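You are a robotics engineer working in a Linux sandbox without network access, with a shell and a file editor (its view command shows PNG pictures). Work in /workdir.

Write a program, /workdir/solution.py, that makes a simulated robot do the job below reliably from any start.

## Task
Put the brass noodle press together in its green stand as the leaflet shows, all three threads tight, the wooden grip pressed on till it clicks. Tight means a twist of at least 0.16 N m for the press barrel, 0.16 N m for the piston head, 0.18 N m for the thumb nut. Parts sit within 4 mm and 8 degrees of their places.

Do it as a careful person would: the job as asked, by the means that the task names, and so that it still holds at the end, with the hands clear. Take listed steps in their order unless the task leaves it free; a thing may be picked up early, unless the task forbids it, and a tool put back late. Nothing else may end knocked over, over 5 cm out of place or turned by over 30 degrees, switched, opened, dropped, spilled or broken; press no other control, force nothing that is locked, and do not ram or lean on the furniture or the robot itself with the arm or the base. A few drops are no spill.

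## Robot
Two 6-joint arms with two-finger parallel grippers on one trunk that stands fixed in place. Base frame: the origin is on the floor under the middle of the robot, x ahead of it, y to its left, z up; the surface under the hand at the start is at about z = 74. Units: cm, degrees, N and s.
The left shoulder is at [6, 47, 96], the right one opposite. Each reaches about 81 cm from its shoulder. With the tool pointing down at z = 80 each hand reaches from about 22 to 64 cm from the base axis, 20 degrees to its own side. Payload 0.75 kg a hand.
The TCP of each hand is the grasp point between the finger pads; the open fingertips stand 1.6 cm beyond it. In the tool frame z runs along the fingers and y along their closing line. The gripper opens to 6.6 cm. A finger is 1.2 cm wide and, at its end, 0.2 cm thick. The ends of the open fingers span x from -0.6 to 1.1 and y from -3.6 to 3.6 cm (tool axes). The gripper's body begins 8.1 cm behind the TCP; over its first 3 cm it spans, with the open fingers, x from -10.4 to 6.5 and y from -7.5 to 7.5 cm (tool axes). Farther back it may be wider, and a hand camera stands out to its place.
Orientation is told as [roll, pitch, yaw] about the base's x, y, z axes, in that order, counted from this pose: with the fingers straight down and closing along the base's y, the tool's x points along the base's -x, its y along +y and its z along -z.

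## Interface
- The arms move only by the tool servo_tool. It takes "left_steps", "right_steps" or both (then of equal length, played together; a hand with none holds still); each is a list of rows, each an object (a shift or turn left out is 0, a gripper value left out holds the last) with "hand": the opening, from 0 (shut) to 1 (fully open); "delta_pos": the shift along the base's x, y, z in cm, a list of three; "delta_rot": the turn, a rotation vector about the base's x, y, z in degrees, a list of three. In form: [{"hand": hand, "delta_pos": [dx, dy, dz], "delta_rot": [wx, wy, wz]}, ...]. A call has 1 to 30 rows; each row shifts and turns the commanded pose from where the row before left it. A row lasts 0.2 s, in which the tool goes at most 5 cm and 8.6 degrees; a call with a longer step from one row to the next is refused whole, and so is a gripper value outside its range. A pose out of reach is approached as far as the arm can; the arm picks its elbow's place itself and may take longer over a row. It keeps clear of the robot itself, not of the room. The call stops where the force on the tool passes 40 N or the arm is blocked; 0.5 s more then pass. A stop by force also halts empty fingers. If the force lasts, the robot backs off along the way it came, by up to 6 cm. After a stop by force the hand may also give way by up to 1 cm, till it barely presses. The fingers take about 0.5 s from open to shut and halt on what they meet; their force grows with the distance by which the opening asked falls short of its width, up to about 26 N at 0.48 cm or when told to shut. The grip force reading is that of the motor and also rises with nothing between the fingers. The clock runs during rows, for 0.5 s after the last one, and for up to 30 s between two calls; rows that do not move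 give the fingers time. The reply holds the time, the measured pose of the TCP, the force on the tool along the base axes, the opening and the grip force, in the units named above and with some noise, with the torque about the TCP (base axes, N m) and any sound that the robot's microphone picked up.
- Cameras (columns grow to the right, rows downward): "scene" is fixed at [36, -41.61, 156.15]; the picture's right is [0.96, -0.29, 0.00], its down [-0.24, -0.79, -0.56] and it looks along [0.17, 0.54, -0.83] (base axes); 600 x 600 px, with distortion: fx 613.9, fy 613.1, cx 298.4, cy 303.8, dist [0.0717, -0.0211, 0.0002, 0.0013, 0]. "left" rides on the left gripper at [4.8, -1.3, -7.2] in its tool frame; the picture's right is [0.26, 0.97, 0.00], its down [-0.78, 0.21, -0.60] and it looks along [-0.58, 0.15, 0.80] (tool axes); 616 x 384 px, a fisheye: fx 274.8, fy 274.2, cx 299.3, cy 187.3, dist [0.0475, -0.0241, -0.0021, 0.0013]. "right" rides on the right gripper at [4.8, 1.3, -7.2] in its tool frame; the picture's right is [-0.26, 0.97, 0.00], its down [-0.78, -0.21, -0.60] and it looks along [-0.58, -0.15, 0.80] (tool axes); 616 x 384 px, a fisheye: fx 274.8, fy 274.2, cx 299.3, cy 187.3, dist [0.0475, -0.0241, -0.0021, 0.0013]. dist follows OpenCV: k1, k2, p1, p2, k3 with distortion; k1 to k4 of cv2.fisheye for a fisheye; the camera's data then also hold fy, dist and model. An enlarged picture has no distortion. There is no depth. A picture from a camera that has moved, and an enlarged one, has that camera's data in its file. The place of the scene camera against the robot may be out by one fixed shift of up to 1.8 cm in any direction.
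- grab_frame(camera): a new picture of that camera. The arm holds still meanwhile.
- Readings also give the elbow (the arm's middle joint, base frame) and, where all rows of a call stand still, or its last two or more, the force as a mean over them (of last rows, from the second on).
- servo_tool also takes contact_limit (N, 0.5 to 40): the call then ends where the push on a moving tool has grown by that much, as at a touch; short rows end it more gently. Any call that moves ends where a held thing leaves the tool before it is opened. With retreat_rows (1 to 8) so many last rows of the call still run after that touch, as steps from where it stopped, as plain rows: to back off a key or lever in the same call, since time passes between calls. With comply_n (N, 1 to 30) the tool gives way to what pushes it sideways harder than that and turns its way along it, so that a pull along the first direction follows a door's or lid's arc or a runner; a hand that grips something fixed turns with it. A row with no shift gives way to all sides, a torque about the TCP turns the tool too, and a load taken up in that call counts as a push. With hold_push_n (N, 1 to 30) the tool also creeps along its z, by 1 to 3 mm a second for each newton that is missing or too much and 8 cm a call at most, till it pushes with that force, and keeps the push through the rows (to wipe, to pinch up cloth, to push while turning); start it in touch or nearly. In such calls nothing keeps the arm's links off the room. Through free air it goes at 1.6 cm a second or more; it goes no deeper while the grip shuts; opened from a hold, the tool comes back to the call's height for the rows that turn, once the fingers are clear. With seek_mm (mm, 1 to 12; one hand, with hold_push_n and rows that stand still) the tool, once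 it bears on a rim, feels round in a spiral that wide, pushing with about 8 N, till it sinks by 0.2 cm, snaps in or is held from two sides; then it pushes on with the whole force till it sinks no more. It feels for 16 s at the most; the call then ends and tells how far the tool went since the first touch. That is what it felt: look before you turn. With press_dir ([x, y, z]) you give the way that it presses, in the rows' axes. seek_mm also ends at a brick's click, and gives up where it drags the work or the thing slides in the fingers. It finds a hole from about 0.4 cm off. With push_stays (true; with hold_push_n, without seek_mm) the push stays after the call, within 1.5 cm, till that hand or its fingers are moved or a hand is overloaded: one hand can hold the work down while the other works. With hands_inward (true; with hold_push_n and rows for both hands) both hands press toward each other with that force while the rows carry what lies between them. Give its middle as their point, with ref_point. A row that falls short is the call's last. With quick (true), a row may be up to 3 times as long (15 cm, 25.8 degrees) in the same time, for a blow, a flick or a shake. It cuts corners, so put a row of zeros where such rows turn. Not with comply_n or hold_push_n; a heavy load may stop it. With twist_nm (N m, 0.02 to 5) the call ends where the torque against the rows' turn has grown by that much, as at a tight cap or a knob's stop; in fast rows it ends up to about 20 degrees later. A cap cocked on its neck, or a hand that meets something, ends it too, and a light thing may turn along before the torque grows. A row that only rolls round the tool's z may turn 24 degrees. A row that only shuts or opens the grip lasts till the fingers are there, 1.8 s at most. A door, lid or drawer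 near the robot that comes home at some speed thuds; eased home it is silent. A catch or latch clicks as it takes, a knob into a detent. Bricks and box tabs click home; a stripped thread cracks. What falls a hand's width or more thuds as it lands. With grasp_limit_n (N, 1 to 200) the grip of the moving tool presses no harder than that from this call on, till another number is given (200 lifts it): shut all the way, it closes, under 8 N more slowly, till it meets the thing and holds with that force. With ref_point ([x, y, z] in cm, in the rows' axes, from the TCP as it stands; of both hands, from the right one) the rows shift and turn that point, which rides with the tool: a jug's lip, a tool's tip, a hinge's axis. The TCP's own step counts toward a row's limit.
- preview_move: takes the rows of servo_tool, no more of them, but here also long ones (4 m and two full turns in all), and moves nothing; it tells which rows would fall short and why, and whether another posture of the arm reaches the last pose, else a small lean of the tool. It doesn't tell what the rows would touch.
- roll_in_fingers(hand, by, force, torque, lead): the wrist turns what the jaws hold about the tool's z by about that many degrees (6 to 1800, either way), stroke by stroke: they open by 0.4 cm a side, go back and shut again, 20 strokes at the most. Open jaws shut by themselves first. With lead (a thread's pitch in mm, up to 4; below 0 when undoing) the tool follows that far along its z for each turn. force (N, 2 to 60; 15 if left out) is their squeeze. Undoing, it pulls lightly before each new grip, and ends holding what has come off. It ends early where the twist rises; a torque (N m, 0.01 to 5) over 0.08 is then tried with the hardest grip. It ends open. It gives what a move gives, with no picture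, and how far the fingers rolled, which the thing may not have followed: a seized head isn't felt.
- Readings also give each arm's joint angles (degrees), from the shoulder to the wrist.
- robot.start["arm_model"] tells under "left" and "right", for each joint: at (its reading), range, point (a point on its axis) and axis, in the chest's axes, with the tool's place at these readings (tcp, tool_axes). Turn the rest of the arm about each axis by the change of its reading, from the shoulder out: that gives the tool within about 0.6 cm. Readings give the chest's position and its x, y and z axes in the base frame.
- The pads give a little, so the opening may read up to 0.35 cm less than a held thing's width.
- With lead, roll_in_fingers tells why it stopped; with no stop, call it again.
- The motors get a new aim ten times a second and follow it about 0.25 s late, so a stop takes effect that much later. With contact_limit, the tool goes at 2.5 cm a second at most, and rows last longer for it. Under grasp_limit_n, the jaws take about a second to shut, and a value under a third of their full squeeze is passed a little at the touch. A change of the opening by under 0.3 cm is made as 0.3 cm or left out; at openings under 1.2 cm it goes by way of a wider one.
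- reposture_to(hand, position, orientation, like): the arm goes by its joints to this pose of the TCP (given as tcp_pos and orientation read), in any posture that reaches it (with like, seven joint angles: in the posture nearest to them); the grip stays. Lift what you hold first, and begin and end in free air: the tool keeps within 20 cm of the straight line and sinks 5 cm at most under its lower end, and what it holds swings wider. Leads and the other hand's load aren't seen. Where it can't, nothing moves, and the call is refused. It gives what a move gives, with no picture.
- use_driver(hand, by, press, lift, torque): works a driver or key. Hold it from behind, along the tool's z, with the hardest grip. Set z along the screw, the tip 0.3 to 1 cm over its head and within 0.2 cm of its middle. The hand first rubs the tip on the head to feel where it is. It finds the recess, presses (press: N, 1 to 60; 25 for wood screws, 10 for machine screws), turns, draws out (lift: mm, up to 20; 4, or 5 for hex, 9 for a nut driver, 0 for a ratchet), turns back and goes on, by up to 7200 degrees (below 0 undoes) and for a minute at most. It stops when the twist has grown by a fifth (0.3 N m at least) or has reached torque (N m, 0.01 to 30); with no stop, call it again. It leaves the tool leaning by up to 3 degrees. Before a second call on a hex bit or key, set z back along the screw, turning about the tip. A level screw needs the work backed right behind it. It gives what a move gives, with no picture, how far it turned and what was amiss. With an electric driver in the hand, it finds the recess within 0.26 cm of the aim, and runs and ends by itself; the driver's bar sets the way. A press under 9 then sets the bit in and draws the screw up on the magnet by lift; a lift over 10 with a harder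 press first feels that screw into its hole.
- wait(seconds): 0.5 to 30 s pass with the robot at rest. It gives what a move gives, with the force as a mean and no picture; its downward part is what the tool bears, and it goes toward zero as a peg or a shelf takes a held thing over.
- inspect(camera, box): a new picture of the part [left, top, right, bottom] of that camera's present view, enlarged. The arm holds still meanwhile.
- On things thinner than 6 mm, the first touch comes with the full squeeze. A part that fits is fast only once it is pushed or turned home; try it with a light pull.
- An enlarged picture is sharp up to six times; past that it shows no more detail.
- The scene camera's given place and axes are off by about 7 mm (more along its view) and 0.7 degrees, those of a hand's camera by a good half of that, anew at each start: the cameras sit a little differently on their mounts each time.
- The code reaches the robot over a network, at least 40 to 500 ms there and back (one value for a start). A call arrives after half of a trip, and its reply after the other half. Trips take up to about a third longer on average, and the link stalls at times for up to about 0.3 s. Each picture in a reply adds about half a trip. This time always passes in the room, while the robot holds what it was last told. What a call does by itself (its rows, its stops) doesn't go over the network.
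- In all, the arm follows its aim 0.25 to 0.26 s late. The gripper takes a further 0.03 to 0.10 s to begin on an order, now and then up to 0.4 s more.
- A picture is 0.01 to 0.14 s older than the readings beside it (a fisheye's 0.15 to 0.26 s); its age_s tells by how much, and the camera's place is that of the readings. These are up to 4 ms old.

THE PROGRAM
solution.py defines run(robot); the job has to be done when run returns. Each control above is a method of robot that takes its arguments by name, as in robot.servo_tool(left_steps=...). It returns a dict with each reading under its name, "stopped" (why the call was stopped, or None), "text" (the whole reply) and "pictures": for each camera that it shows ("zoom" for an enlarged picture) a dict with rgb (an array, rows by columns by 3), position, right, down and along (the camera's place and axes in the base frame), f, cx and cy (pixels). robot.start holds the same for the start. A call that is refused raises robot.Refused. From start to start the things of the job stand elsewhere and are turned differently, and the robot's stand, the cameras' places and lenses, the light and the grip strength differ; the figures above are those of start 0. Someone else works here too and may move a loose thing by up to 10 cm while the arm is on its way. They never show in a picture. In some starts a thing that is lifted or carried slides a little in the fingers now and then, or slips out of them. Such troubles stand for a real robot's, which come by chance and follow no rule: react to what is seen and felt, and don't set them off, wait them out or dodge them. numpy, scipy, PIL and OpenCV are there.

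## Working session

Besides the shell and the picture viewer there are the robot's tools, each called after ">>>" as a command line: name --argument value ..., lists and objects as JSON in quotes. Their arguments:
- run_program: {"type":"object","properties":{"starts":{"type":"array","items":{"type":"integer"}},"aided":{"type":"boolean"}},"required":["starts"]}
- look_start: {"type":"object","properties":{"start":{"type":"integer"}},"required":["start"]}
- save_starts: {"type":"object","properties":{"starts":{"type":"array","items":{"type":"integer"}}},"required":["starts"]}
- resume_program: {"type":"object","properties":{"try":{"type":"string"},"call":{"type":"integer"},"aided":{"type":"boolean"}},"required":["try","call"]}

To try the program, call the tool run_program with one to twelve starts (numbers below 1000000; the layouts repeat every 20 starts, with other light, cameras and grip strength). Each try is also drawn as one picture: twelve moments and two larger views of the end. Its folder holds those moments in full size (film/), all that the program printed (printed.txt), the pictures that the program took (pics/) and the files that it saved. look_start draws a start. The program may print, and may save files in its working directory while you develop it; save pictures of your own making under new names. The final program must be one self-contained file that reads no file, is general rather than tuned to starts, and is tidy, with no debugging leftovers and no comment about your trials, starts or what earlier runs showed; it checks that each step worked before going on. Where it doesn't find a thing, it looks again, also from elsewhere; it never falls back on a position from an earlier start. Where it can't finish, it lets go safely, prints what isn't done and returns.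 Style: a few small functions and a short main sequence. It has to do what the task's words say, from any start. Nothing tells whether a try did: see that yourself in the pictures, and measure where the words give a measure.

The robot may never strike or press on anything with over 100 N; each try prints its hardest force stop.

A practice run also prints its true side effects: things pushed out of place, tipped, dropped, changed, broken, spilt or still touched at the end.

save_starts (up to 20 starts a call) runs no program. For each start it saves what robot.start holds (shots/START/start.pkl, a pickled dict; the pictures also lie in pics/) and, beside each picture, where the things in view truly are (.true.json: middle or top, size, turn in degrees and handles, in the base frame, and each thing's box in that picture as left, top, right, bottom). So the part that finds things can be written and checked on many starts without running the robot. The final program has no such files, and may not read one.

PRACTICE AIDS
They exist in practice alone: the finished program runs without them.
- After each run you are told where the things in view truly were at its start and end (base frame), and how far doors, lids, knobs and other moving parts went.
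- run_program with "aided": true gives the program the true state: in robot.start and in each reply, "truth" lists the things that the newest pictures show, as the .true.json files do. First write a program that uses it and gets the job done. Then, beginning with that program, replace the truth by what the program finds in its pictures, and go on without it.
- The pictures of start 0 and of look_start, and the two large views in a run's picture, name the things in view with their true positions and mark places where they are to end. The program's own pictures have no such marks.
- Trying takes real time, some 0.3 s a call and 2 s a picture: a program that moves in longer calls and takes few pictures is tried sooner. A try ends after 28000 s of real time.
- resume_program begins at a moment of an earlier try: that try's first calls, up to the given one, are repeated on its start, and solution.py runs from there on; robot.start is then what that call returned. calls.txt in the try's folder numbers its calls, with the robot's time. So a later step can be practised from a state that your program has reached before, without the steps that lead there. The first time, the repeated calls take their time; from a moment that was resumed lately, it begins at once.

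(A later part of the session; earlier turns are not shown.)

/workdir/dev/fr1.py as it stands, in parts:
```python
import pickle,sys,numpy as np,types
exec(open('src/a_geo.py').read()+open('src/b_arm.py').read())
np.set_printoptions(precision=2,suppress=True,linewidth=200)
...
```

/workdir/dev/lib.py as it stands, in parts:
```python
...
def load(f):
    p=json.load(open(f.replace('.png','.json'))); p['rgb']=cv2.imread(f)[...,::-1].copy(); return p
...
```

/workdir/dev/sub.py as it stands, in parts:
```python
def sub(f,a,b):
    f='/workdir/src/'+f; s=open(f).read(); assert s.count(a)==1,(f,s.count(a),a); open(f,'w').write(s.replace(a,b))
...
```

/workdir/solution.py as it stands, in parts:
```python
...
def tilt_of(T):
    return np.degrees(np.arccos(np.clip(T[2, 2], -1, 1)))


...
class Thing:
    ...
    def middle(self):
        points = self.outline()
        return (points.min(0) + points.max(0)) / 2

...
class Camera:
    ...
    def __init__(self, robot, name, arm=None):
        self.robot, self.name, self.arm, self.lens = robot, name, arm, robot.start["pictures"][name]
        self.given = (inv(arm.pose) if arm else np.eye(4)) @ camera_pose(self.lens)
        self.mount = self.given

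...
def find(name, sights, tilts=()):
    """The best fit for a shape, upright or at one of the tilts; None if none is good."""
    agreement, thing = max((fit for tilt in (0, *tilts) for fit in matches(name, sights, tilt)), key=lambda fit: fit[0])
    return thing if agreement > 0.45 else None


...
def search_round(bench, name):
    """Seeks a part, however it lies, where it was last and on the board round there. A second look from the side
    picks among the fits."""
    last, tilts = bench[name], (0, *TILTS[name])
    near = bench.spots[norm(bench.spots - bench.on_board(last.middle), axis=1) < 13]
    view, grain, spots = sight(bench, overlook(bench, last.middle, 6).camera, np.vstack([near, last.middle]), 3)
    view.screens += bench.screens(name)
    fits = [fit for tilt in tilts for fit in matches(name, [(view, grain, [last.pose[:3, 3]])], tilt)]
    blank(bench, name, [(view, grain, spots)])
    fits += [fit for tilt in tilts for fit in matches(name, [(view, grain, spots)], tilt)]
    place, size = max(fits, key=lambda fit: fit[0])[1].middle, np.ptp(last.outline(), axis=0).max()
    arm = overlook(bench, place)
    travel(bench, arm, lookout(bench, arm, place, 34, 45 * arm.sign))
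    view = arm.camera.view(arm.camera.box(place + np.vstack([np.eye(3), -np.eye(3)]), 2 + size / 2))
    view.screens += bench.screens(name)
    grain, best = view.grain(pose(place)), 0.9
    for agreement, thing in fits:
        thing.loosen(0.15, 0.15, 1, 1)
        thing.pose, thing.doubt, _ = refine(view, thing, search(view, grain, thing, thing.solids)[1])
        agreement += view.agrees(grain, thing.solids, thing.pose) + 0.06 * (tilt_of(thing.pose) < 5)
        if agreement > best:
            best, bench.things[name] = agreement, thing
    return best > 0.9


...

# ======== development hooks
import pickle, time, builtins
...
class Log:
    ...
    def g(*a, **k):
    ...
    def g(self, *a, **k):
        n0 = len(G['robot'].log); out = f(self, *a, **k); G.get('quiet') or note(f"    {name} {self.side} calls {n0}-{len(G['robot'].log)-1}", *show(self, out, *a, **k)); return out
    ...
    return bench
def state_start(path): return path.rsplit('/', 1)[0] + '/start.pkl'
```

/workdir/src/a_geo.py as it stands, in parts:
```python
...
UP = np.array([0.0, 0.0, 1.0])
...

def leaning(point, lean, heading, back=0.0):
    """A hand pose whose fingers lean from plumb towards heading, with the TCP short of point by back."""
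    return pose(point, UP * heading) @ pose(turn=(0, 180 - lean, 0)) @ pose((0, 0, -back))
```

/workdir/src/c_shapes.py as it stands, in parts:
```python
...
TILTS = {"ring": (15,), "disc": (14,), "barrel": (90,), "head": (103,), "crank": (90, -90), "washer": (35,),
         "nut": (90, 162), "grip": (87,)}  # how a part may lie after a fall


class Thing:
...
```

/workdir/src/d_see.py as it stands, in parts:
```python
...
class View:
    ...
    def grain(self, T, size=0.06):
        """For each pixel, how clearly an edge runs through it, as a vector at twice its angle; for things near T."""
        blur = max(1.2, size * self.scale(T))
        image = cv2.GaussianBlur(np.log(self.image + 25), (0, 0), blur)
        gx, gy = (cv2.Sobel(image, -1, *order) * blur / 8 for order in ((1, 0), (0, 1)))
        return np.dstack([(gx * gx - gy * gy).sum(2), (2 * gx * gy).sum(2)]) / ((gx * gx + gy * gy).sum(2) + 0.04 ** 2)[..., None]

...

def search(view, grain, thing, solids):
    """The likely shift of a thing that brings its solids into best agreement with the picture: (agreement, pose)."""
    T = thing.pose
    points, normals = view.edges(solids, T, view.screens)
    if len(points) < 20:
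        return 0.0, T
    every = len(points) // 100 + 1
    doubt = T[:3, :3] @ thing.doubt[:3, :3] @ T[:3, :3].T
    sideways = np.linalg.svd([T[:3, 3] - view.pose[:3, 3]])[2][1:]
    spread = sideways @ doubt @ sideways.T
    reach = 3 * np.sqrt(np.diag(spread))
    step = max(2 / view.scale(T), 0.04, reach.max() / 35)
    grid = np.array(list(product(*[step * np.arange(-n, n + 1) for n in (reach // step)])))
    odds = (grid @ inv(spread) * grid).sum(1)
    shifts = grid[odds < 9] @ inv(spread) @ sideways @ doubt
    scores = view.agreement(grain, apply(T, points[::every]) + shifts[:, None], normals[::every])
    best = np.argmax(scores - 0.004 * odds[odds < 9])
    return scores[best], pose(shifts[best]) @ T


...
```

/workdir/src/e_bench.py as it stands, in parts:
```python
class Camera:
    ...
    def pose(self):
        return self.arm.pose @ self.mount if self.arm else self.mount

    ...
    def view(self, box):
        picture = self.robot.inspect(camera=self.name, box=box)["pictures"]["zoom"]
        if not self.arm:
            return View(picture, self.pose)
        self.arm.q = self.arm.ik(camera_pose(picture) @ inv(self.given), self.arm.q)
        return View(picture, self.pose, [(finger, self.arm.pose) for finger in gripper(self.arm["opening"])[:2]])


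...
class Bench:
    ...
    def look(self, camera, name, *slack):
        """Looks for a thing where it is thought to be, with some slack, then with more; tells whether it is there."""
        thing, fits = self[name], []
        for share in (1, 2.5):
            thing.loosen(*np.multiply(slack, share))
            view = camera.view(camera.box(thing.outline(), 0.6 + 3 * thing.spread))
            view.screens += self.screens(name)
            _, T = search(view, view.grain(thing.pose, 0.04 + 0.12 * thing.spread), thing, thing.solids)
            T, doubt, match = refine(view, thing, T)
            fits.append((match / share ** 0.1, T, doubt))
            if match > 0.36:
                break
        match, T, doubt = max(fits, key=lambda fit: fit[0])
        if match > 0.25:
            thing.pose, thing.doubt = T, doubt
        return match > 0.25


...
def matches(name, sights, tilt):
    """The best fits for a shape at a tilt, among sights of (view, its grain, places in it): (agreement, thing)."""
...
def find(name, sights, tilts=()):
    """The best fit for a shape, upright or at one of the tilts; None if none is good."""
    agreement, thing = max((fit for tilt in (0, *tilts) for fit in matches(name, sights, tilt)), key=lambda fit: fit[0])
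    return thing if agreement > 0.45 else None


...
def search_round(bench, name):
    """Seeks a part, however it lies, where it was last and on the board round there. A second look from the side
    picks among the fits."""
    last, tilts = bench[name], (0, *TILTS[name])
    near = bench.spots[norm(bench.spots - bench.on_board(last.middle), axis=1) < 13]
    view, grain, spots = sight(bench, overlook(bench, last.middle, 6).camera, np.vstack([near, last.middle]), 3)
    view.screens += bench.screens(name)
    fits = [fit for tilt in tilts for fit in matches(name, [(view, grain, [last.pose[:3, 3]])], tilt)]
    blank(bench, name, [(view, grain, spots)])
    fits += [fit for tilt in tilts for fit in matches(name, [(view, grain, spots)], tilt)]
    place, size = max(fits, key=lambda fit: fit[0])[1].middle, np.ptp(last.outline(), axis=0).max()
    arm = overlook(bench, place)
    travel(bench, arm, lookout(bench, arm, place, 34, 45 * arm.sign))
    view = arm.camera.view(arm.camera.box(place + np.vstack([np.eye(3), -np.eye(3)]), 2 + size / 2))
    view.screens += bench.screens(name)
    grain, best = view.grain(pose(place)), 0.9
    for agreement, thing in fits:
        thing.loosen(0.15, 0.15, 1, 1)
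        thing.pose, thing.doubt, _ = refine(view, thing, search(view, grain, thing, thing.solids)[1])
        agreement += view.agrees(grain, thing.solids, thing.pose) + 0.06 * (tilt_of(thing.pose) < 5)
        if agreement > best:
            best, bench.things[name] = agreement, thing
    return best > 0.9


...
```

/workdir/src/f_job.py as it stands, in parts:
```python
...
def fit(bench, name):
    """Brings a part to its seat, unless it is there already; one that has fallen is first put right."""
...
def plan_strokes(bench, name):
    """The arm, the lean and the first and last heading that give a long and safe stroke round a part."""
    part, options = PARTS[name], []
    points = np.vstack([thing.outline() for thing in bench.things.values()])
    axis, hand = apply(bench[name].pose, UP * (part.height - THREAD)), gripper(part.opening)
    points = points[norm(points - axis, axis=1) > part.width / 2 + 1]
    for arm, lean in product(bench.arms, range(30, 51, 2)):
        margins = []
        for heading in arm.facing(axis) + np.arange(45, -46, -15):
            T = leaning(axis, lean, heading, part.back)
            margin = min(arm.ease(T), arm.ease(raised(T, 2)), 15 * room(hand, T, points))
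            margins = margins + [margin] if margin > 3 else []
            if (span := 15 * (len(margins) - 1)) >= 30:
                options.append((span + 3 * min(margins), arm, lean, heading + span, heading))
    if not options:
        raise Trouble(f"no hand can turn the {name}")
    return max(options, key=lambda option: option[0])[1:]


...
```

View /tmp/m.png

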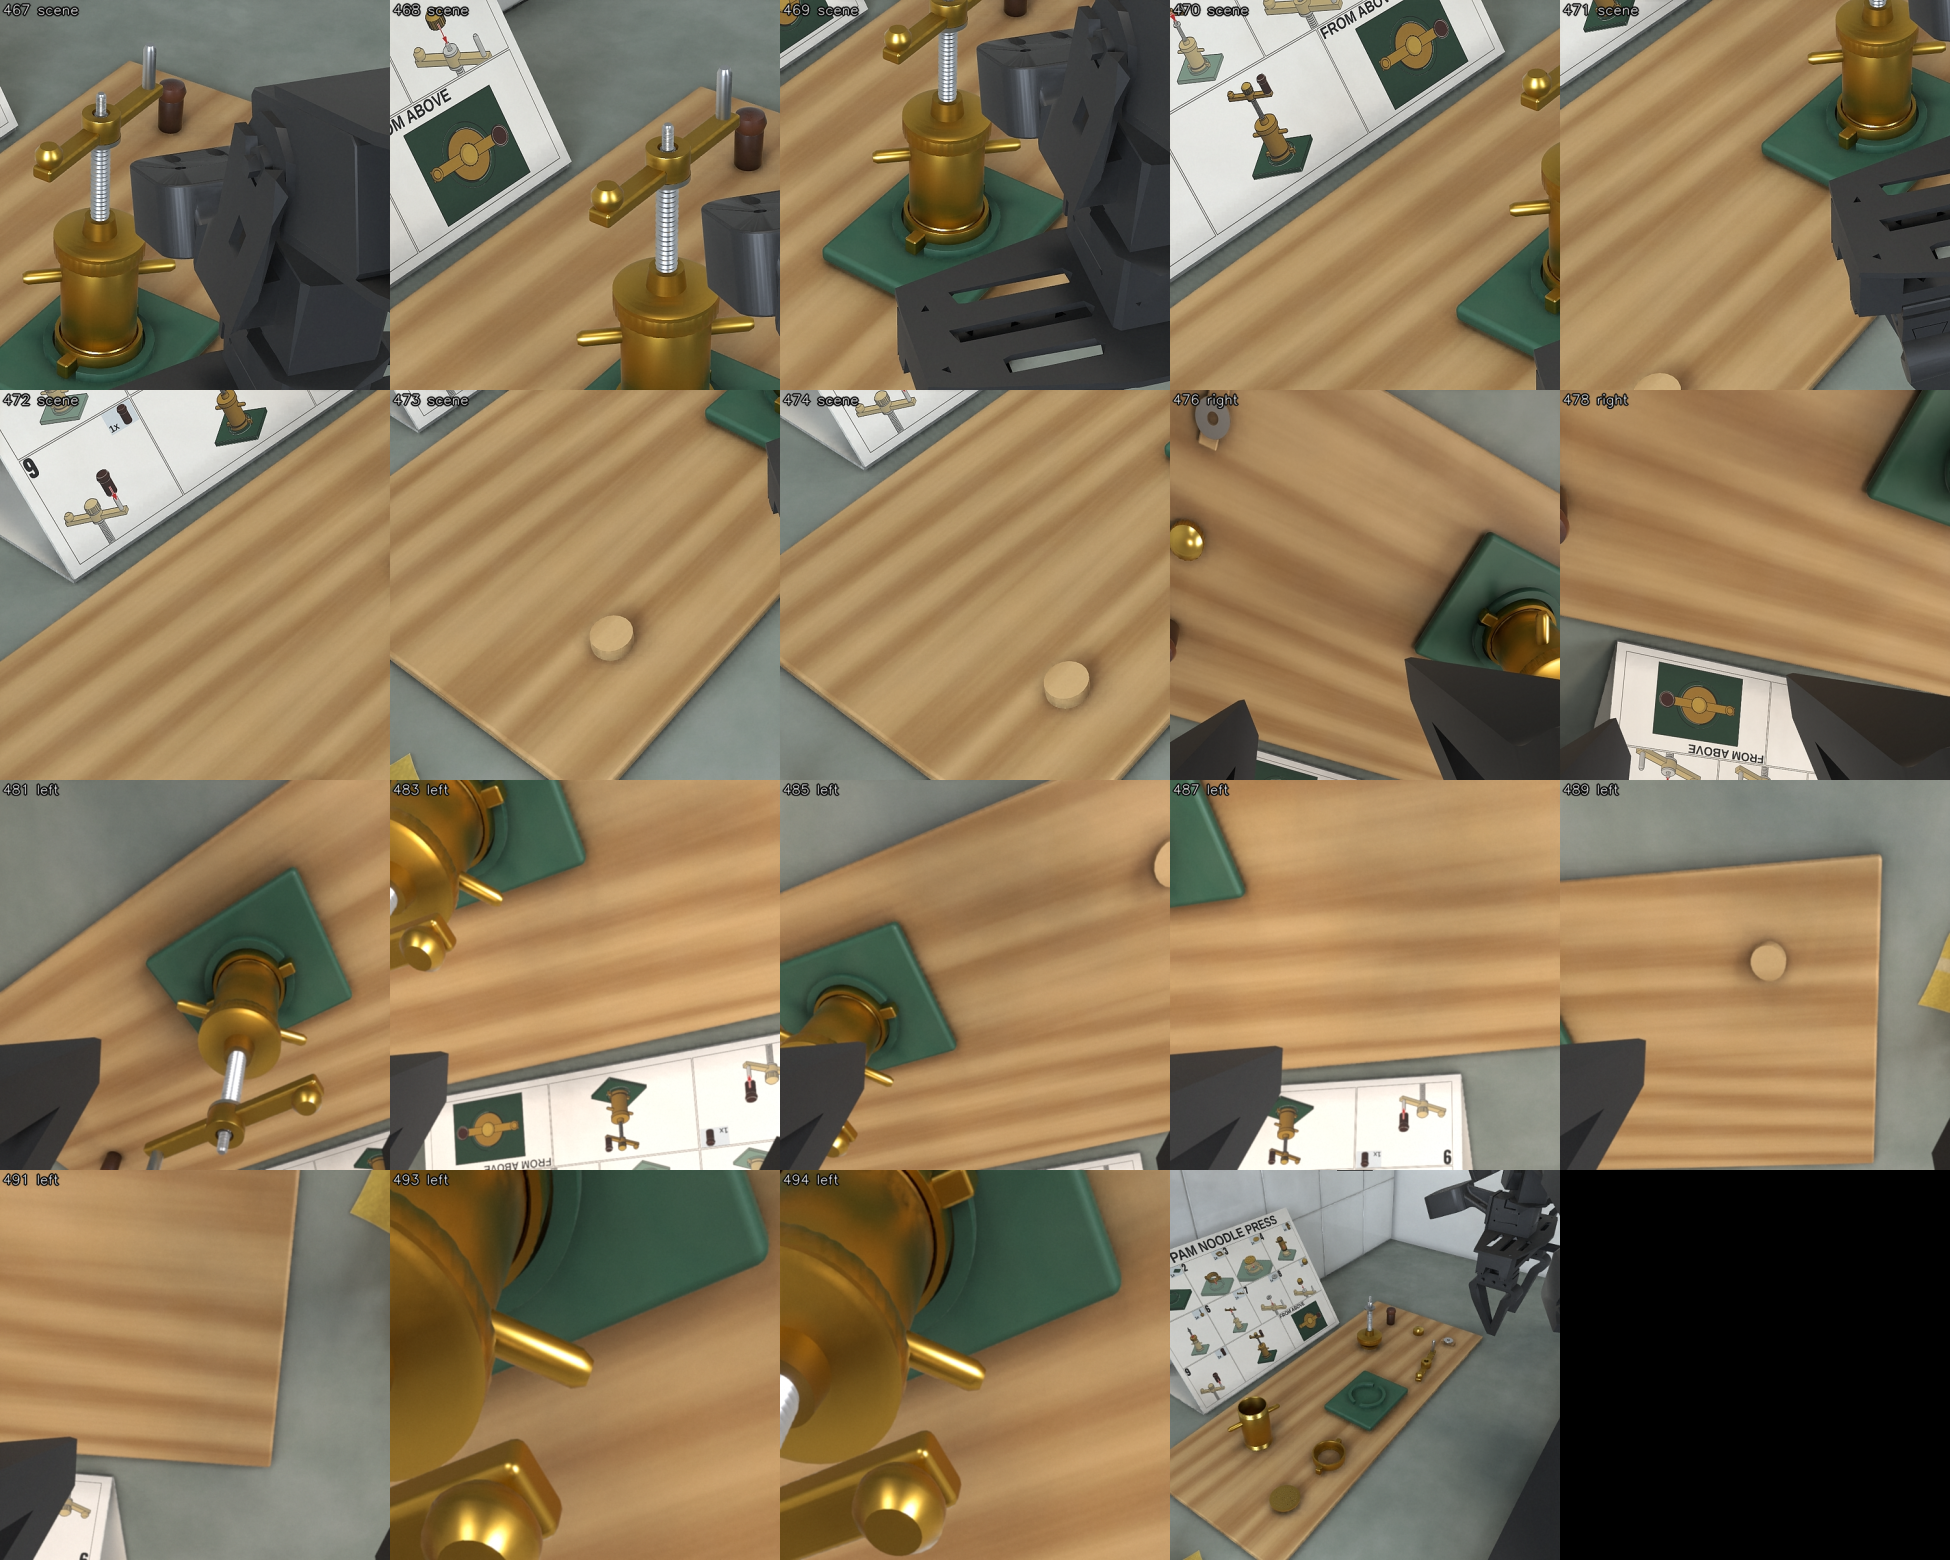

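```bash
cd /workdir; python3 - <<'E'
import re,glob
for r in sorted(glob.glob('runs/049_start*')):
    L=open(r+'/notes.txt').read().split('\n'); out=[]
    for n in ('barrel','head','nut'):
        S=[l for l in L if l.strip().startswith('stroke') and l.split()[2]==n]
        if not S: continue
        t=[int(re.search(r'\| '+n+r' (-?\d+)',l).group(1)) for l in S]
        base={'barrel':'ring','head':'barrel','nut':'head'}[n]
        b=[int(re.search(r'\|.* '+base+r' (-?\d+)',l).group(1)) for l in S]
        hand=[int(re.search(r'hand (-?\d+)',l).group(1)) for l in S]
        out.append(f"{n} tot {sum(t)-sum(b)} last "+' '.join(f"{a}/{h}{'S' if 'STOP' in l else ''}" for a,h,l in list(zip(t,hand,S))[-6:]))
    print(r[-7:],' || '.join(out))
E
grep -n "TROUBLE\|>>" runs/049_start27/notes.txt | grep -v "torque" | cut -c1-200 | head -20; grep -B8 -A22 "head is not seen in the hand" runs/049_start27/notes.txt | cut -c1-220 | head -60
```

```text
start20 barrel tot 1133 last 90/90 52/53S 0/7S 4/14 0/14 0/14 || head tot 1080 last 90/90 89/89 12/13S 1/14 0/14 1/14 || nut tot 2170 last 89/89 15/14S 2/15S 1/14 1/14 0/15
start21 barrel tot 1136 last 90/89 57/57S -2/3S 6/15 1/14 0/14 || head tot 1117 last 91/91 21/22S 9/9S 7/14 0/15 0/15
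start22 barrel tot 1132 last 90/90 53/56S -1/2S 3/14 0/14 1/14 || head tot 1079 last 89/89 89/89S 2/2S 12/14 1/15 0/14 || nut tot 2189 last 91/89 59/73S 0/1S 2/14 1/14 0/15
start23 barrel tot 1133 last 90/90 53/53S 2/6S 4/14 0/14 0/14 || head tot 1078 last 90/89 85/85S 3/3S 8/14 1/14 1/14 || nut tot 2175 last 91/90 89/90 14/13S 4/15 1/15 0/15
start24 
start25 barrel tot 1080 last 90/90 89/90S 2/1S 5/13 -1/14 1/14 || head tot 1103 last 13/14 -3/2S 3/9S 1/14 0/14 0/14 || nut tot 2184 last 93/90 88/90 27/27S 0/15 0/15 0/15
start26 barrel tot 1132 last 91/89 53/53S 1/7S 3/14 0/14 -1/13 || head tot 1080 last 89/91 83/85S 8/7S 7/14 1/14 0/14 || nut tot 2175 last 88/90 12/11S 1/11S 3/14 1/14 1/14
start27 barrel tot 1080 last 90/89 4/7S 0/3S 1/14 0/14 1/14 || head tot 1080 last 88/89 1/1S 9/9S 5/14 0/14 0/15 || nut tot 2176 last 93/89 88/89 12/11S 7/14 0/14 0/15
start28 barrel tot 1133 last 90/89 53/52S -1/1S 6/14 0/14 0/14 || head tot 1078 last 90/90 78/79S 2/5S 11/15 1/15 0/15 || nut tot 2176 last 2/19S 3/15 -3/1S 3/15 0/15 0/15
start29 barrel tot 1132 last 89/89 90/90 56/56S 4/14 0/14 0/14 || head tot 1080 last 89/89 86/87S 5/7S 8/14 0/15 0/15 || nut tot 2172 last 92/89 88/89 15/14S 6/14 0/15 1/15
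start30 barrel tot 1133 last 90/89 57/57S 2/8S 3/14 0/14 1/14 || head tot 1078 last 89/89 3/2S 10/11S 1/13 0/14 0/14 || nut tot 2177 last 92/89 87/88 15/14S 5/15 1/15 0/15
start31 barrel tot 1132 last 89/89 58/57S 1/6S 2/14 1/14 1/14 || head tot 1080 last 89/89 5/4S 7/7S 6/14 1/14 0/14 || nut tot 2173 last 88/89 16/14S 2/14S 2/15 0/14 1/15
36:take TROUBLE the ring is no longer under the hand call 48
37:fit TROUBLE the ring is no longer under the hand call 48
170:set_down TROUBLE the head is not seen in the hand call 259
171:place TROUBLE the head is not seen in the hand call 259
172:fit TROUBLE the head is not seen in the hand call 259
380:   >> 687 servo_tool heard: snap
    lower right calls 247-250 miss [-0.   -0.13  0.05] F [-7.9 -6.2  5.1]
    grip right calls 251-251 0 -> 5.68 TRUE [62.1, -12.9, 81.4] yaw -90.0 tilt 0
place ['', 'head', 110] call 251 t=621.0
set_down ['', 'head', 110] call 252 t=626.1
  look 253 right head held True m=0.55 moved [-0.07  0.15 -0.01  0.08  0.02  0.06] sd [0.02 0.01 0.  ] ERR [0.03 0.06 0.19 0.   1.28 1.  ]
  look 254 right barrel  True m=0.50 moved [-0.07  0.05  0.01 -0.32  0.35  0.55] sd [0.02 0.02 0.01] ERR [0.03 0.04 0.06 0.   1.08 0.  ]
    settle right calls 255-257 miss [-0.02  0.1   0.01] rot [ 0.67 -0.58 -0.31]
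  look 259 right head held False m=0.21 moved [-0.03 -0.03 -0.12 -0.58  1.11  0.03] sd [0.02 0.01 0.01] ERR [0.1  0.09 0.74 0.   1.97 1.  ]
set_down TROUBLE the head is not seen in the hand call 259
place TROUBLE the head is not seen in the hand call 259
fit TROUBLE the head is not seen in the hand call 259
let_go [''] call 259 t=None
    grip right calls 260-260 0 -> 5.68 TRUE [51.2, 3.9, 91.9] yaw -70.0 tilt 1
lay ['', '', ''] call 260 t=638.2
  look 262 right head held True m=0.61 moved [-0.04 -0.01 -1.04 -0.43 -0.18  0.12] sd [0.01 0.01 0.  ] ERR [0.1  0.06 0.18 0.   0.74 1.  ]
    settle right calls 263-264 miss [-0.11  0.    0.05] rot [ 1.22 -1.05 -0.07]
    lower right calls 265-272 miss [-0.28 -0.14 -0.16] F [ 1.2  1.2 -1.7]
    grip right calls 273-273 6.6 -> 6.6 TRUE [62.4, -12.9, 81.3] yaw -90.0 tilt 0
    grip left calls 274-274 6.6 -> 6.6 TRUE [62.4, -12.9, 81.3] yaw -90.0 tilt 0
    grip right calls 276-276 6.6 -> 6.6 TRUE [62.4, -12.9, 81.3] yaw -90.0 tilt 0
fit ['', 'head'] call 276 t=671.5
locate ['', 'head'] call 276 t=671.5
search_round ['', 'head'] call 276 t=671.5
   search True [ 62.72 -12.59  81.11] tilt 0 dir -16 TRUE [62.4, -12.9, 81.3] yaw -90.0 tilt 0
  look 283 right head  True m=0.66 moved [-0.03 -0.   -0.03  0.04 -0.12 -0.02] sd [0.01 0.01 0.02] ERR [0.13 0.08 0.07 0.   0.28 0.  ]
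plan ['', 'head'] call 283 t=None
   plan right heading 11 turn 110
take ['', 'head', '', 'right', ''] call 283 t=None
    grip right calls 284-284 6.6 -> 6.6 TRUE [62.4, -12.9, 81.3] yaw -90.0 tilt 0
  look 286 right head  True m=0.61 moved [ 0.03  0.03  0.04 -0.04  0.12  0.01] sd [0.01 0.01 0.01] ERR [0.18 0.12 0.11 0.   0.2  0.  ]
    settle right calls 287-289 miss [ 0.02 -0.03 -0.07] rot [-0.05  0.09  0.06]
  look 290 right head  True m=0.59 moved [-0.01 -0.   -0.04  0.01  0.08  0.  ] sd [0.01 0.01 0.01] ERR [0.18 0.12 0.07 0.   0.14 0.  ]
    settle right calls 291-290 miss [ 0.04 -0.03 -0.1 ] rot [-0.01  0.11  0.  ]
```

```bash
cd /workdir; python3 - <<'E'
import pickle,glob
for r in sorted(glob.glob('runs/049_start*')):
    log=pickle.load(open(r+'/log.pkl','rb'))
    def tr(i): return {x['name'].split()[-1]:x for x in log[i][2].get('truth',[])}
    out=[]
    for n in ('barrel','head','nut'):
        f=glob.glob(f'{r}/state_*_fit_{n}.pkl'); g=glob.glob(f'{r}/state_*_tight_{n}.pkl')
        if f and g:
            a,b=[tr(int(x[0].split('state_')[1].split('_')[0])).get(n,{}) for x in (f,g)]
            out.append(f"{n} {a.get('yaw')} z{a.get('foot_top_z')} -> {b.get('yaw')} z{b.get('foot_top_z')}")
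    print(r[-7:],' | '.join(out))
E
grep -n "stroke.* barrel left\|stroke.* barrel right" runs/049_start25/notes.txt | head -3 | cut -c1-200;  grep -n "stroke.* barrel left\|stroke.* barrel right" runs/049_start26/notes.txt | head -3| cut -c1-200; grep -n "stroke.* head left\|stroke.* head right" runs/049_start21/notes.txt | cut -c1-200; ls start0 start0/pics; python3 -c "
import json;print(json.dumps(json.load(open('/workdir/shots/0/pics/000_scene.true.json')))[:1500])"
```

```text
start20 barrel -122.0 z[77.4, 85.9] -> -177.0 z[76.8, 85.3] | head -65.0 z[83.3, 96.2] -> -67.0 z[82.7, 95.6] | nut -109.0 z[95.2, 97.0] -> -121.0 z[94.6, 96.4]
start21 barrel -82.0 z[77.4, 85.9] -> -136.0 z[76.8, 85.3] | head -110.0 z[83.3, 96.2] -> -111.0 z[82.7, 95.6]
start22 barrel -125.0 z[77.4, 85.9] -> 179.0 z[76.8, 85.3] | head -61.0 z[83.3, 96.2] -> -65.0 z[82.7, 95.6] | nut -115.0 z[95.2, 97.0] -> -144.0 z[94.6, 96.4]
start23 barrel -124.0 z[77.4, 85.9] -> -178.0 z[76.8, 85.3] | head -59.0 z[83.3, 96.2] -> -61.0 z[82.7, 95.6] | nut -106.0 z[95.2, 97.0] -> -122.0 z[94.6, 96.4]
start24 
start25 barrel -125.0 z[77.4, 85.9] -> -127.0 z[76.8, 85.3] | head -65.0 z[83.3, 96.2] -> -65.0 z[82.7, 95.6] | nut -106.0 z[95.2, 97.0] -> -130.0 z[94.6, 96.4]
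start26 barrel -122.0 z[77.4, 85.9] -> -175.0 z[76.8, 85.3] | head -60.0 z[83.3, 96.2] -> -64.0 z[82.7, 95.6] | nut -106.0 z[95.2, 97.0] -> -121.0 z[94.6, 96.4]
start27 barrel -122.0 z[77.4, 85.9] -> -125.0 z[76.8, 85.3] | head -70.0 z[83.3, 96.2] -> -70.0 z[82.7, 95.6] | nut -104.0 z[95.2, 97.0] -> -120.0 z[94.6, 96.4]
start28 barrel -121.0 z[77.4, 85.9] -> -175.0 z[76.8, 85.3] | head -70.0 z[83.3, 96.2] -> -70.0 z[82.7, 95.6] | nut -110.0 z[95.2, 97.0] -> -126.0 z[94.6, 96.4]
start29 barrel -124.0 z[77.4, 85.9] -> -179.0 z[76.8, 85.3] | head -70.0 z[83.3, 96.2] -> -71.0 z[82.7, 95.6] | nut -75.0 z[95.2, 97.0] -> -87.0 z[94.6, 96.4]
start30 barrel -124.0 z[77.4, 85.9] -> -180.0 z[76.8, 85.3] | head -65.0 z[83.3, 96.2] -> -66.0 z[82.7, 95.6] | nut -104.0 z[95.2, 97.0] -> -121.0 z[94.6, 96.4]
start31 barrel -126.0 z[77.4, 85.9] -> -180.0 z[76.8, 85.3] | head -66.0 z[83.3, 96.2] -> -68.0 z[82.7, 95.6] | nut -107.0 z[95.2, 97.0] -> -121.0 z[94.6, 96.4]
138:    stroke 203 barrel left from 1 asked 90 0.13 hand 90  | barrel 89 ring 2 | tilt 1 [51.2, 4.0, 81.7] miss [-0.11 -0.    0.49] grip 33.4
139:    stroke 207 barrel left from 2 asked 90 0.13 hand 90  | barrel 89 ring 0 | tilt 0 [51.1, 4.1, 81.6] miss [0.08 0.16 0.26] grip 32.7
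140:    stroke 211 barrel left from 2 asked 90 0.13 hand 90  | barrel 89 ring 0 | tilt 0 [51.2, 4.0, 81.5] miss [0.06 0.11 0.2 ] grip 32.9
114:    stroke 166 barrel left from 1 asked 90 0.13 hand 90  | barrel 89 ring 2 | tilt 0 [51.1, 4.0, 81.6] miss [0.2  0.12 0.23] grip 32.9
115:    stroke 170 barrel left from 1 asked 90 0.13 hand 89  | barrel 90 ring 0 | tilt 0 [51.1, 3.9, 81.6] miss [0.16 0.16 0.34] grip 31.9
116:    stroke 174 barrel left from 1 asked 90 0.13 hand 90  | barrel 89 ring 0 | tilt 0 [51.1, 4.0, 81.5] miss [0.16 0.2  0.22] grip 33.3
194:    stroke 329 head right from 93 asked 90 0.13 hand 91  | head 91 barrel 1 ring 0 | tilt 0 [51.2, 4.0, 89.7] miss [0.03 0.   0.4 ] grip 33.0
196:    stroke 335 head right from 93 asked 90 0.13 hand 91  | head 92 barrel 2 ring 1 | tilt 0 [51.2, 4.1, 89.7] miss [-0.21  0.17  0.18] grip 32.5
197:    stroke 339 head right from 93 asked 90 0.13 hand 91  | head 91 barrel 0 ring 1 | tilt 0 [51.2, 4.1, 89.6] miss [-0.17  0.23  0.2 ] grip 32.9
198:    stroke 343 head right from 93 asked 90 0.13 hand 91  | head 91 barrel 0 ring -1 | tilt 1 [51.4, 4.1, 89.6] miss [-0.28  0.08  0.06] grip 33.1
199:    stroke 347 head right from 93 asked 90 0.13 hand 91  | head 90 barrel 0 ring 0 | tilt 2 [51.6, 4.1, 89.6] miss [-0.3   0.1   0.55] grip 33.1
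200:    stroke 351 head right from 93 asked 90 0.13 hand 91  | head 90 barrel 0 ring 0 | tilt 0 [51.3, 4.1, 89.5] miss [-0.28  0.25  0.44] grip 32.7
201:    stroke 355 head right from 94 asked 90 0.13 hand 91  | head 91 barrel 1 ring 1 | tilt 0 [51.2, 4.1, 89.4] miss [-0.26  0.12  0.22] grip 33.2
202:    stroke 359 head right from 93 asked 90 0.13 hand 91  | head 89 barrel -1 ring 0 | tilt 0 [51.2, 4.1, 89.4] miss [-0.14  0.16  0.23] grip 33.0
203:    stroke 363 head right from 93 asked 90 0.13 hand 91  | head 90 barrel 0 ring -1 | tilt 1 [51.4, 4.1, 89.4] miss [-0.13  0.12  0.16] grip 32.9
204:    stroke 367 head right from 93 asked 90 0.13 hand 91  | head 90 barrel 0 ring 0 | tilt 2 [51.7, 4.2, 89.4] miss [-0.29  0.14  0.06] grip 33.2
205:    stroke 371 head right from 93 asked 90 0.13 hand 91  | head 90 barrel 0 ring 1 | tilt 1 [51.5, 4.2, 89.3] miss [-0.33  0.01  0.17] grip 33.4
206:    stroke 375 head right from 93 asked 90 0.13 hand 91  | head 91 barrel 0 ring 0 | tilt 0 [51.3, 4.1, 89.2] miss [-0.11  0.1   0.24] grip 32.9
208:    stroke 379 head right from 93 asked 90 0.13 hand 22 STOP | head 21 barrel -1 ring -1 | tilt 0 [51.1, 4.0, 89.2] miss [-0.01 -0.07 -0.05] grip 32.6
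211:    stroke 386 head right from 23 asked 15 0.13 hand 9 STOP | head 9 barrel 3 ring 2 | tilt 0 [51.3, 4.0, 89.2] miss [-0.09  0.14  0.08] grip 32.9
212:    stroke 390 head right from 94 asked 15 - hand 14  | head 7 barrel 1 ring 2 | tilt 0 [51.2, 4.1, 89.2] miss [-0.04 -0.09 -0.03] grip 32.9
213:    stroke 394 head right from 94 asked 15 - hand 15  | head 0 barrel 0 ring -1 | tilt 0 [51.1, 4.0, 89.2] miss [ 0.11 -0.14  0.03] grip 32.9
214:    stroke 398 head right from 94 asked 15 - hand 15  | head 0 barrel 0 ring 1 | tilt 0 [51.2, 4.1, 89.2] miss [0.   0.09 0.29] grip 32.5
start0:
pics

start0/pics:
000_left.json
000_left.png
000_right.json
000_right.png
000_scene.json
000_scene.png
{"time_s": 0.0, "things": [{"name": "lugged ring", "centre": [48.1, 20.0, 75.6], "size": [8.0, 5.8, 1.5], "yaw": -80.0, "tilt": 0, "foot_top_z": [74.9, 76.4], "box": [240, 253, 276, 292]}, {"name": "noodle disc", "centre": [48.1, 31.0, 76.0], "size": [4.8, 4.8, 0.2], "yaw": -90.0, "tilt": 0, "foot_top_z": [75.9, 76.1], "box": [227, 211, 255, 233]}, {"name": "press crank", "centre": [47.1, -13.2, 76.7], "size": [12.0, 2.3, 3.7], "yaw": -78.0, "tilt": 0, "foot_top_z": [74.9, 78.6], "box": [291, 421, 344, 502]}, {"name": "steel washer", "centre": [47.1, -24.0, 75.8], "size": [2.2, 2.2, 0.3], "yaw": -90.0, "tilt": 0, "foot_top_z": [75.7, 76.0], "box": [336, 531, 354, 551]}, {"name": "press barrel", "centre": [61.1, 24.0, 79.1], "size": [9.8, 5.0, 8.5], "yaw": -105.0, "tilt": 0, "foot_top_z": [74.9, 83.4], "box": [310, 192, 343, 249]}, {"name": "piston head", "centre": [62.1, -13.0, 81.3], "size": [5.8, 5.8, 12.9], "yaw": -90.0, "tilt": 0, "foot_top_z": [74.9, 87.8], "box": [399, 385, 444, 445]}, {"name": "thumb nut", "centre": [55.1, -24.0, 75.8], "size": [2.6, 2.5, 1.8], "yaw": -90.0, "tilt":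 0, "foot_top_z": [74.9, 76.7], "box": [394, 509, 417, 534]}, {"name": "crank grip", "centre": [63.1, -24.0, 77.1], "size": [2.5, 2.4, 4.5], "yaw": -90.0, "tilt": 0, "foot_top_z": [74.9, 79.4], "box": [454, 485, 478, 512]}, {"name": "press stand", "centre": [51.1, 4.0, 75.9], "size": [14.0, 11.0, 2.1], "yaw": -90.0, "tilt": 0, "foot_top_z": [74.9, 77.0], "box": [273, 301, 356, 397]}, {"name"
```

```bash
cd /workdir; cp -r src /tmp/src_049; cat dev/sub.py; cat > /tmp/e1.py <<'E'
exec(open('/workdir/dev/sub.py').read())
D,E,F='src/d_see.py','src/e_bench.py','src/f_job.py'
# yaw hypotheses
sub(D,'''def search(view, grain, thing, solids):
    """The likely shift of a thing that brings its solids into best agreement with the picture: (agreement, pose)."""
    T = thing.pose
''','''def search(view, grain, thing, solids, turn=0):
    """The likely shift of a thing that brings its solids into best agreement with the picture: (agreement, pose)."""
    T = thing.pose @ pose(turn=UP * turn)
''')
sub(E,'''            _, T = search(view, view.grain(thing.pose, 0.04 + 0.12 * thing.spread), thing, thing.solids)
''','''            grain = view.grain(thing.pose, 0.04 + 0.12 * thing.spread)
            _, T = best_of(search(view, grain, thing, thing.solids, turn) for turn in SWIVELS.get(name, [0]))
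''')
sub(E,'''        match, T, doubt = max(fits, key=lambda fit: fit[0])
''','''        match, T, doubt = best_of(fits)
''')
sub(E,'''    agreement, thing = max((fit for tilt in (0, *tilts) for fit in matches(name, sights, tilt)), key=lambda fit: fit[0])
''','''    agreement, thing = best_of(fit for tilt in (0, *tilts) for fit in matches(name, sights, tilt))
''')
sub(E,'''max(fits, key=lambda fit: fit[0])[1].middle''','''best_of(fits)[1].middle''')
sub('src/a_geo.py','''def leaning(''','''def best_of(options):
    """Of tuples that begin with a score, the one with the highest."""
    return max(options, key=lambda option: option[0])


def leaning(''')
sub('src/c_shapes.py','''         "nut": (90, 162), "grip": (87,)}  # how a part may lie after a fall
''','''         "nut": (90, 162), "grip": (87,)}  # how a part may lie after a fall
SWIVELS = {"crank": range(-30, 31, 5)}    # how far a finger may have turned it unnoticed
''')
sub(F,'''    return max(options, key=lambda option: option[0])[1:]''','''    return best_of(options)[1:]''')
E
python3 /tmp/e1.py; cat dev/m1.py | head -40
```

```text
def sub(f,a,b):
    f='/workdir/src/'+f; s=open(f).read(); assert s.count(a)==1,(f,s.count(a),a); open(f,'w').write(s.replace(a,b))
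def between(f,a,b,new):
    f='/workdir/src/'+f; s=open(f).read(); i=s.index(a); j=s.index(b,i) if b else len(s); open(f,'w').write(s[:i]+new+s[j:])
exec(open('/workdir/dev/show.py').read().split("if __name__")[0])
Ls=looks('036')+looks('037')
import collections
D=collections.defaultdict(list)
for L in Ls:
    if L['err'] is None or L['name']=='stand': continue
    d=norm(L['view'][:3,3]-L['T'][:3,3]); kind='held' if L['held'] else ('seat' if norm(L['T'][:2,3]-(51.1,2))<5 else 'board')+(' far' if d>15 else ' near')
    good=norm(L['err'][:2])<.5 and abs(L['err'][2])<.6 and L['err'][5]<5
    D[L['name'],kind,good].append(L['match'])
for k in sorted(D): print(k,len(D[k]),np.percentile(D[k],[0,10,50,100]))Traceback (most recent call last):
  File "/tmp/e1.py", line 4, in <module>
    sub(D,'''def search(view, grain, thing, solids):
    ~~~^^^^^^^^^^^^^^^^^^^^^^^^^^^^^^^^^^^^^^^^^^^^^
        """The likely shift of a thing that brings its solids into best agreement with the picture: (agreement, pose)."""
        ^^^^^^^^^^^^^^^^^^^^^^^^^^^^^^^^^^^^^^^^^^^^^^^^^^^^^^^^^^^^^^^^^^^^^^^^^^^^^^^^^^^^^^^^^^^^^^^^^^^^^^^^^^^^^^^^^
    ...<3 lines>...
        T = thing.pose @ pose(turn=UP * turn)
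        ^^^^^^^^^^^^^^^^^^^^^^^^^^^^^^^^^^^^^
    ''')
    ^^^^
  File "<string>", line 2, in sub
FileNotFoundError: [Errno 2] No such file or directory: '/workdir/src/src/d_see.py'
```

```bash
cd /workdir; sed -i "s#'src/#'#g" /tmp/e1.py; python3 /tmp/e1.py; cat > dev/replay.py <<'E'
# replay.py RUN : plays a hooked run's own program against its logged replies, printing search_round's scores
import sys,pickle,glob,json,os,cv2,numpy as np
run=os.path.abspath(sys.argv[1]); log=pickle.load(open(run+'/log.pkl','rb')); files=sorted(glob.glob(run+'/pics/*_zoom.png')); last=int(sys.argv[2])
src=open(run+'/solution.py').read().split('# ======== development hooks')[0]
src=src.replace("    return best > 0.9\n","    print(name,'search best',round(best,2),bench[name].middle.round(1),round(tilt_of(bench[name].pose)),'call',R.i,flush=True)\n    return best > 0.9\n")
src=src.replace("    return thing if agreement > 0.45 else None","    print(name,'find',len(tilts),round(agreement,2),thing.middle.round(1),round(tilt_of(thing.pose)),flush=True)\n    return thing if agreement > 0.45 else None")
class Done(BaseException): pass
class Fake:
    class Refused(Exception): pass
    def __init__(s): s.start=pickle.load(open(run+'/start.pkl','rb')); s.i=0; s.k=0
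    def __getattr__(s,n):
        def f(**k):
            s.i+=1
            if s.i>last or s.i>=len(log): raise Done
            assert log[s.i][0]==n,(s.i,n,log[s.i][0]); o=dict(log[s.i][2])
            if n=='inspect':
                p=json.load(open(files[s.k][:-3]+'json')); p['rgb']=cv2.imread(files[s.k])[...,::-1].copy(); s.k+=1; o['pictures']={'zoom':p}
            return o
        return f
R=Fake(); g={'R':R,'__name__':'sol'}; import types; sys.modules['sol']=types.ModuleType('sol'); exec(src,g)
try: g['run'](R)
except Done: pass
E
grep -n "^search_round" runs/049_start*/notes.txt | cut -c1-120; (time python3 dev/replay.py runs/049_start31 160) 2>&1 | tail -22
```

```text
runs/049_start20/notes.txt:213:search_round ['', 'crank'] call 379 t=959.6
runs/049_start20/notes.txt:231:search_round ['', 'crank'] call 415 t=1079.0
runs/049_start20/notes.txt:429:search_round ['', 'grip'] call 806 t=2047.9
runs/049_start20/notes.txt:445:search_round ['', 'grip'] call 821 t=2098.1
runs/049_start21/notes.txt:105:search_round ['', 'barrel'] call 142 t=310.7
runs/049_start21/notes.txt:261:search_round ['', 'washer'] call 498 t=1296.1
runs/049_start21/notes.txt:274:search_round ['', 'washer'] call 514 t=1339.0
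runs/049_start21/notes.txt:289:search_round ['', 'washer'] call 554 t=1429.0
runs/049_start21/notes.txt:302:search_round ['', 'washer'] call 567 t=1466.4
runs/049_start21/notes.txt:315:search_round ['', 'washer'] call 580 t=1507.2
runs/049_start24/notes.txt:88:search_round ['', 'disc'] call 113 t=307.0
runs/049_start24/notes.txt:97:search_round ['', 'disc'] call 132 t=366.9
runs/049_start24/notes.txt:118:search_round ['', 'disc'] call 159 t=443.5
runs/049_start24/notes.txt:139:search_round ['', 'disc'] call 188 t=530.4
runs/049_start24/notes.txt:160:search_round ['', 'disc'] call 216 t=612.5
runs/049_start24/notes.txt:181:search_round ['', 'disc'] call 245 t=695.9
runs/049_start25/notes.txt:52:search_round ['', 'ring'] call 68 t=173.3
runs/049_start27/notes.txt:43:search_round ['', 'ring'] call 51 t=134.2
runs/049_start27/notes.txt:184:search_round ['', 'head'] call 276 t=671.5
runs/049_start28/notes.txt:104:search_round ['', 'barrel'] call 129 t=306.2
runs/049_start28/notes.txt:238:search_round ['', 'crank'] call 392 t=1093.4
runs/049_start29/notes.txt:263:search_round ['', 'nut'] call 450 t=1060.7
runs/049_start31/notes.txt:52:search_round ['', 'ring'] call 62 t=172.4
runs/049_start31/notes.txt:67:search_round ['', 'ring'] call 77 t=242.7
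stand find 0 0.73 [50.9  2.8 78. ] 0
barrel find 0 0.79 [62.3 23.  78.5] 0
head find 0 0.74 [ 63.  -13.8  81.2] 0
ring find 0 0.75 [49.2 19.1 74.9] 0
disc find 0 0.8 [49.2 30.3 75.4] 0
crank find 0 0.69 [ 47.8 -13.7  76.7] 0
grip find 0 0.71 [ 64.2 -25.7  76.3] 0
nut find 0 0.66 [ 55.9 -25.   75.4] 0
washer find 0 0.72 [ 48.  -25.6  75.1] 0
Mishap: the left arm was stopped: stopped in row 4 (left hand): the held thing left the tool; the commanded pose is now the measured one
ring search best 1.6 [49.  19.5 75.6] 0 call 67
Mishap: the ring is no longer under the hand
ring search best 1.6 [57.5 15.9 75.6] 0 call 82

real	2m20.324s
user	3m4.025s
sys	0m1.654s
```

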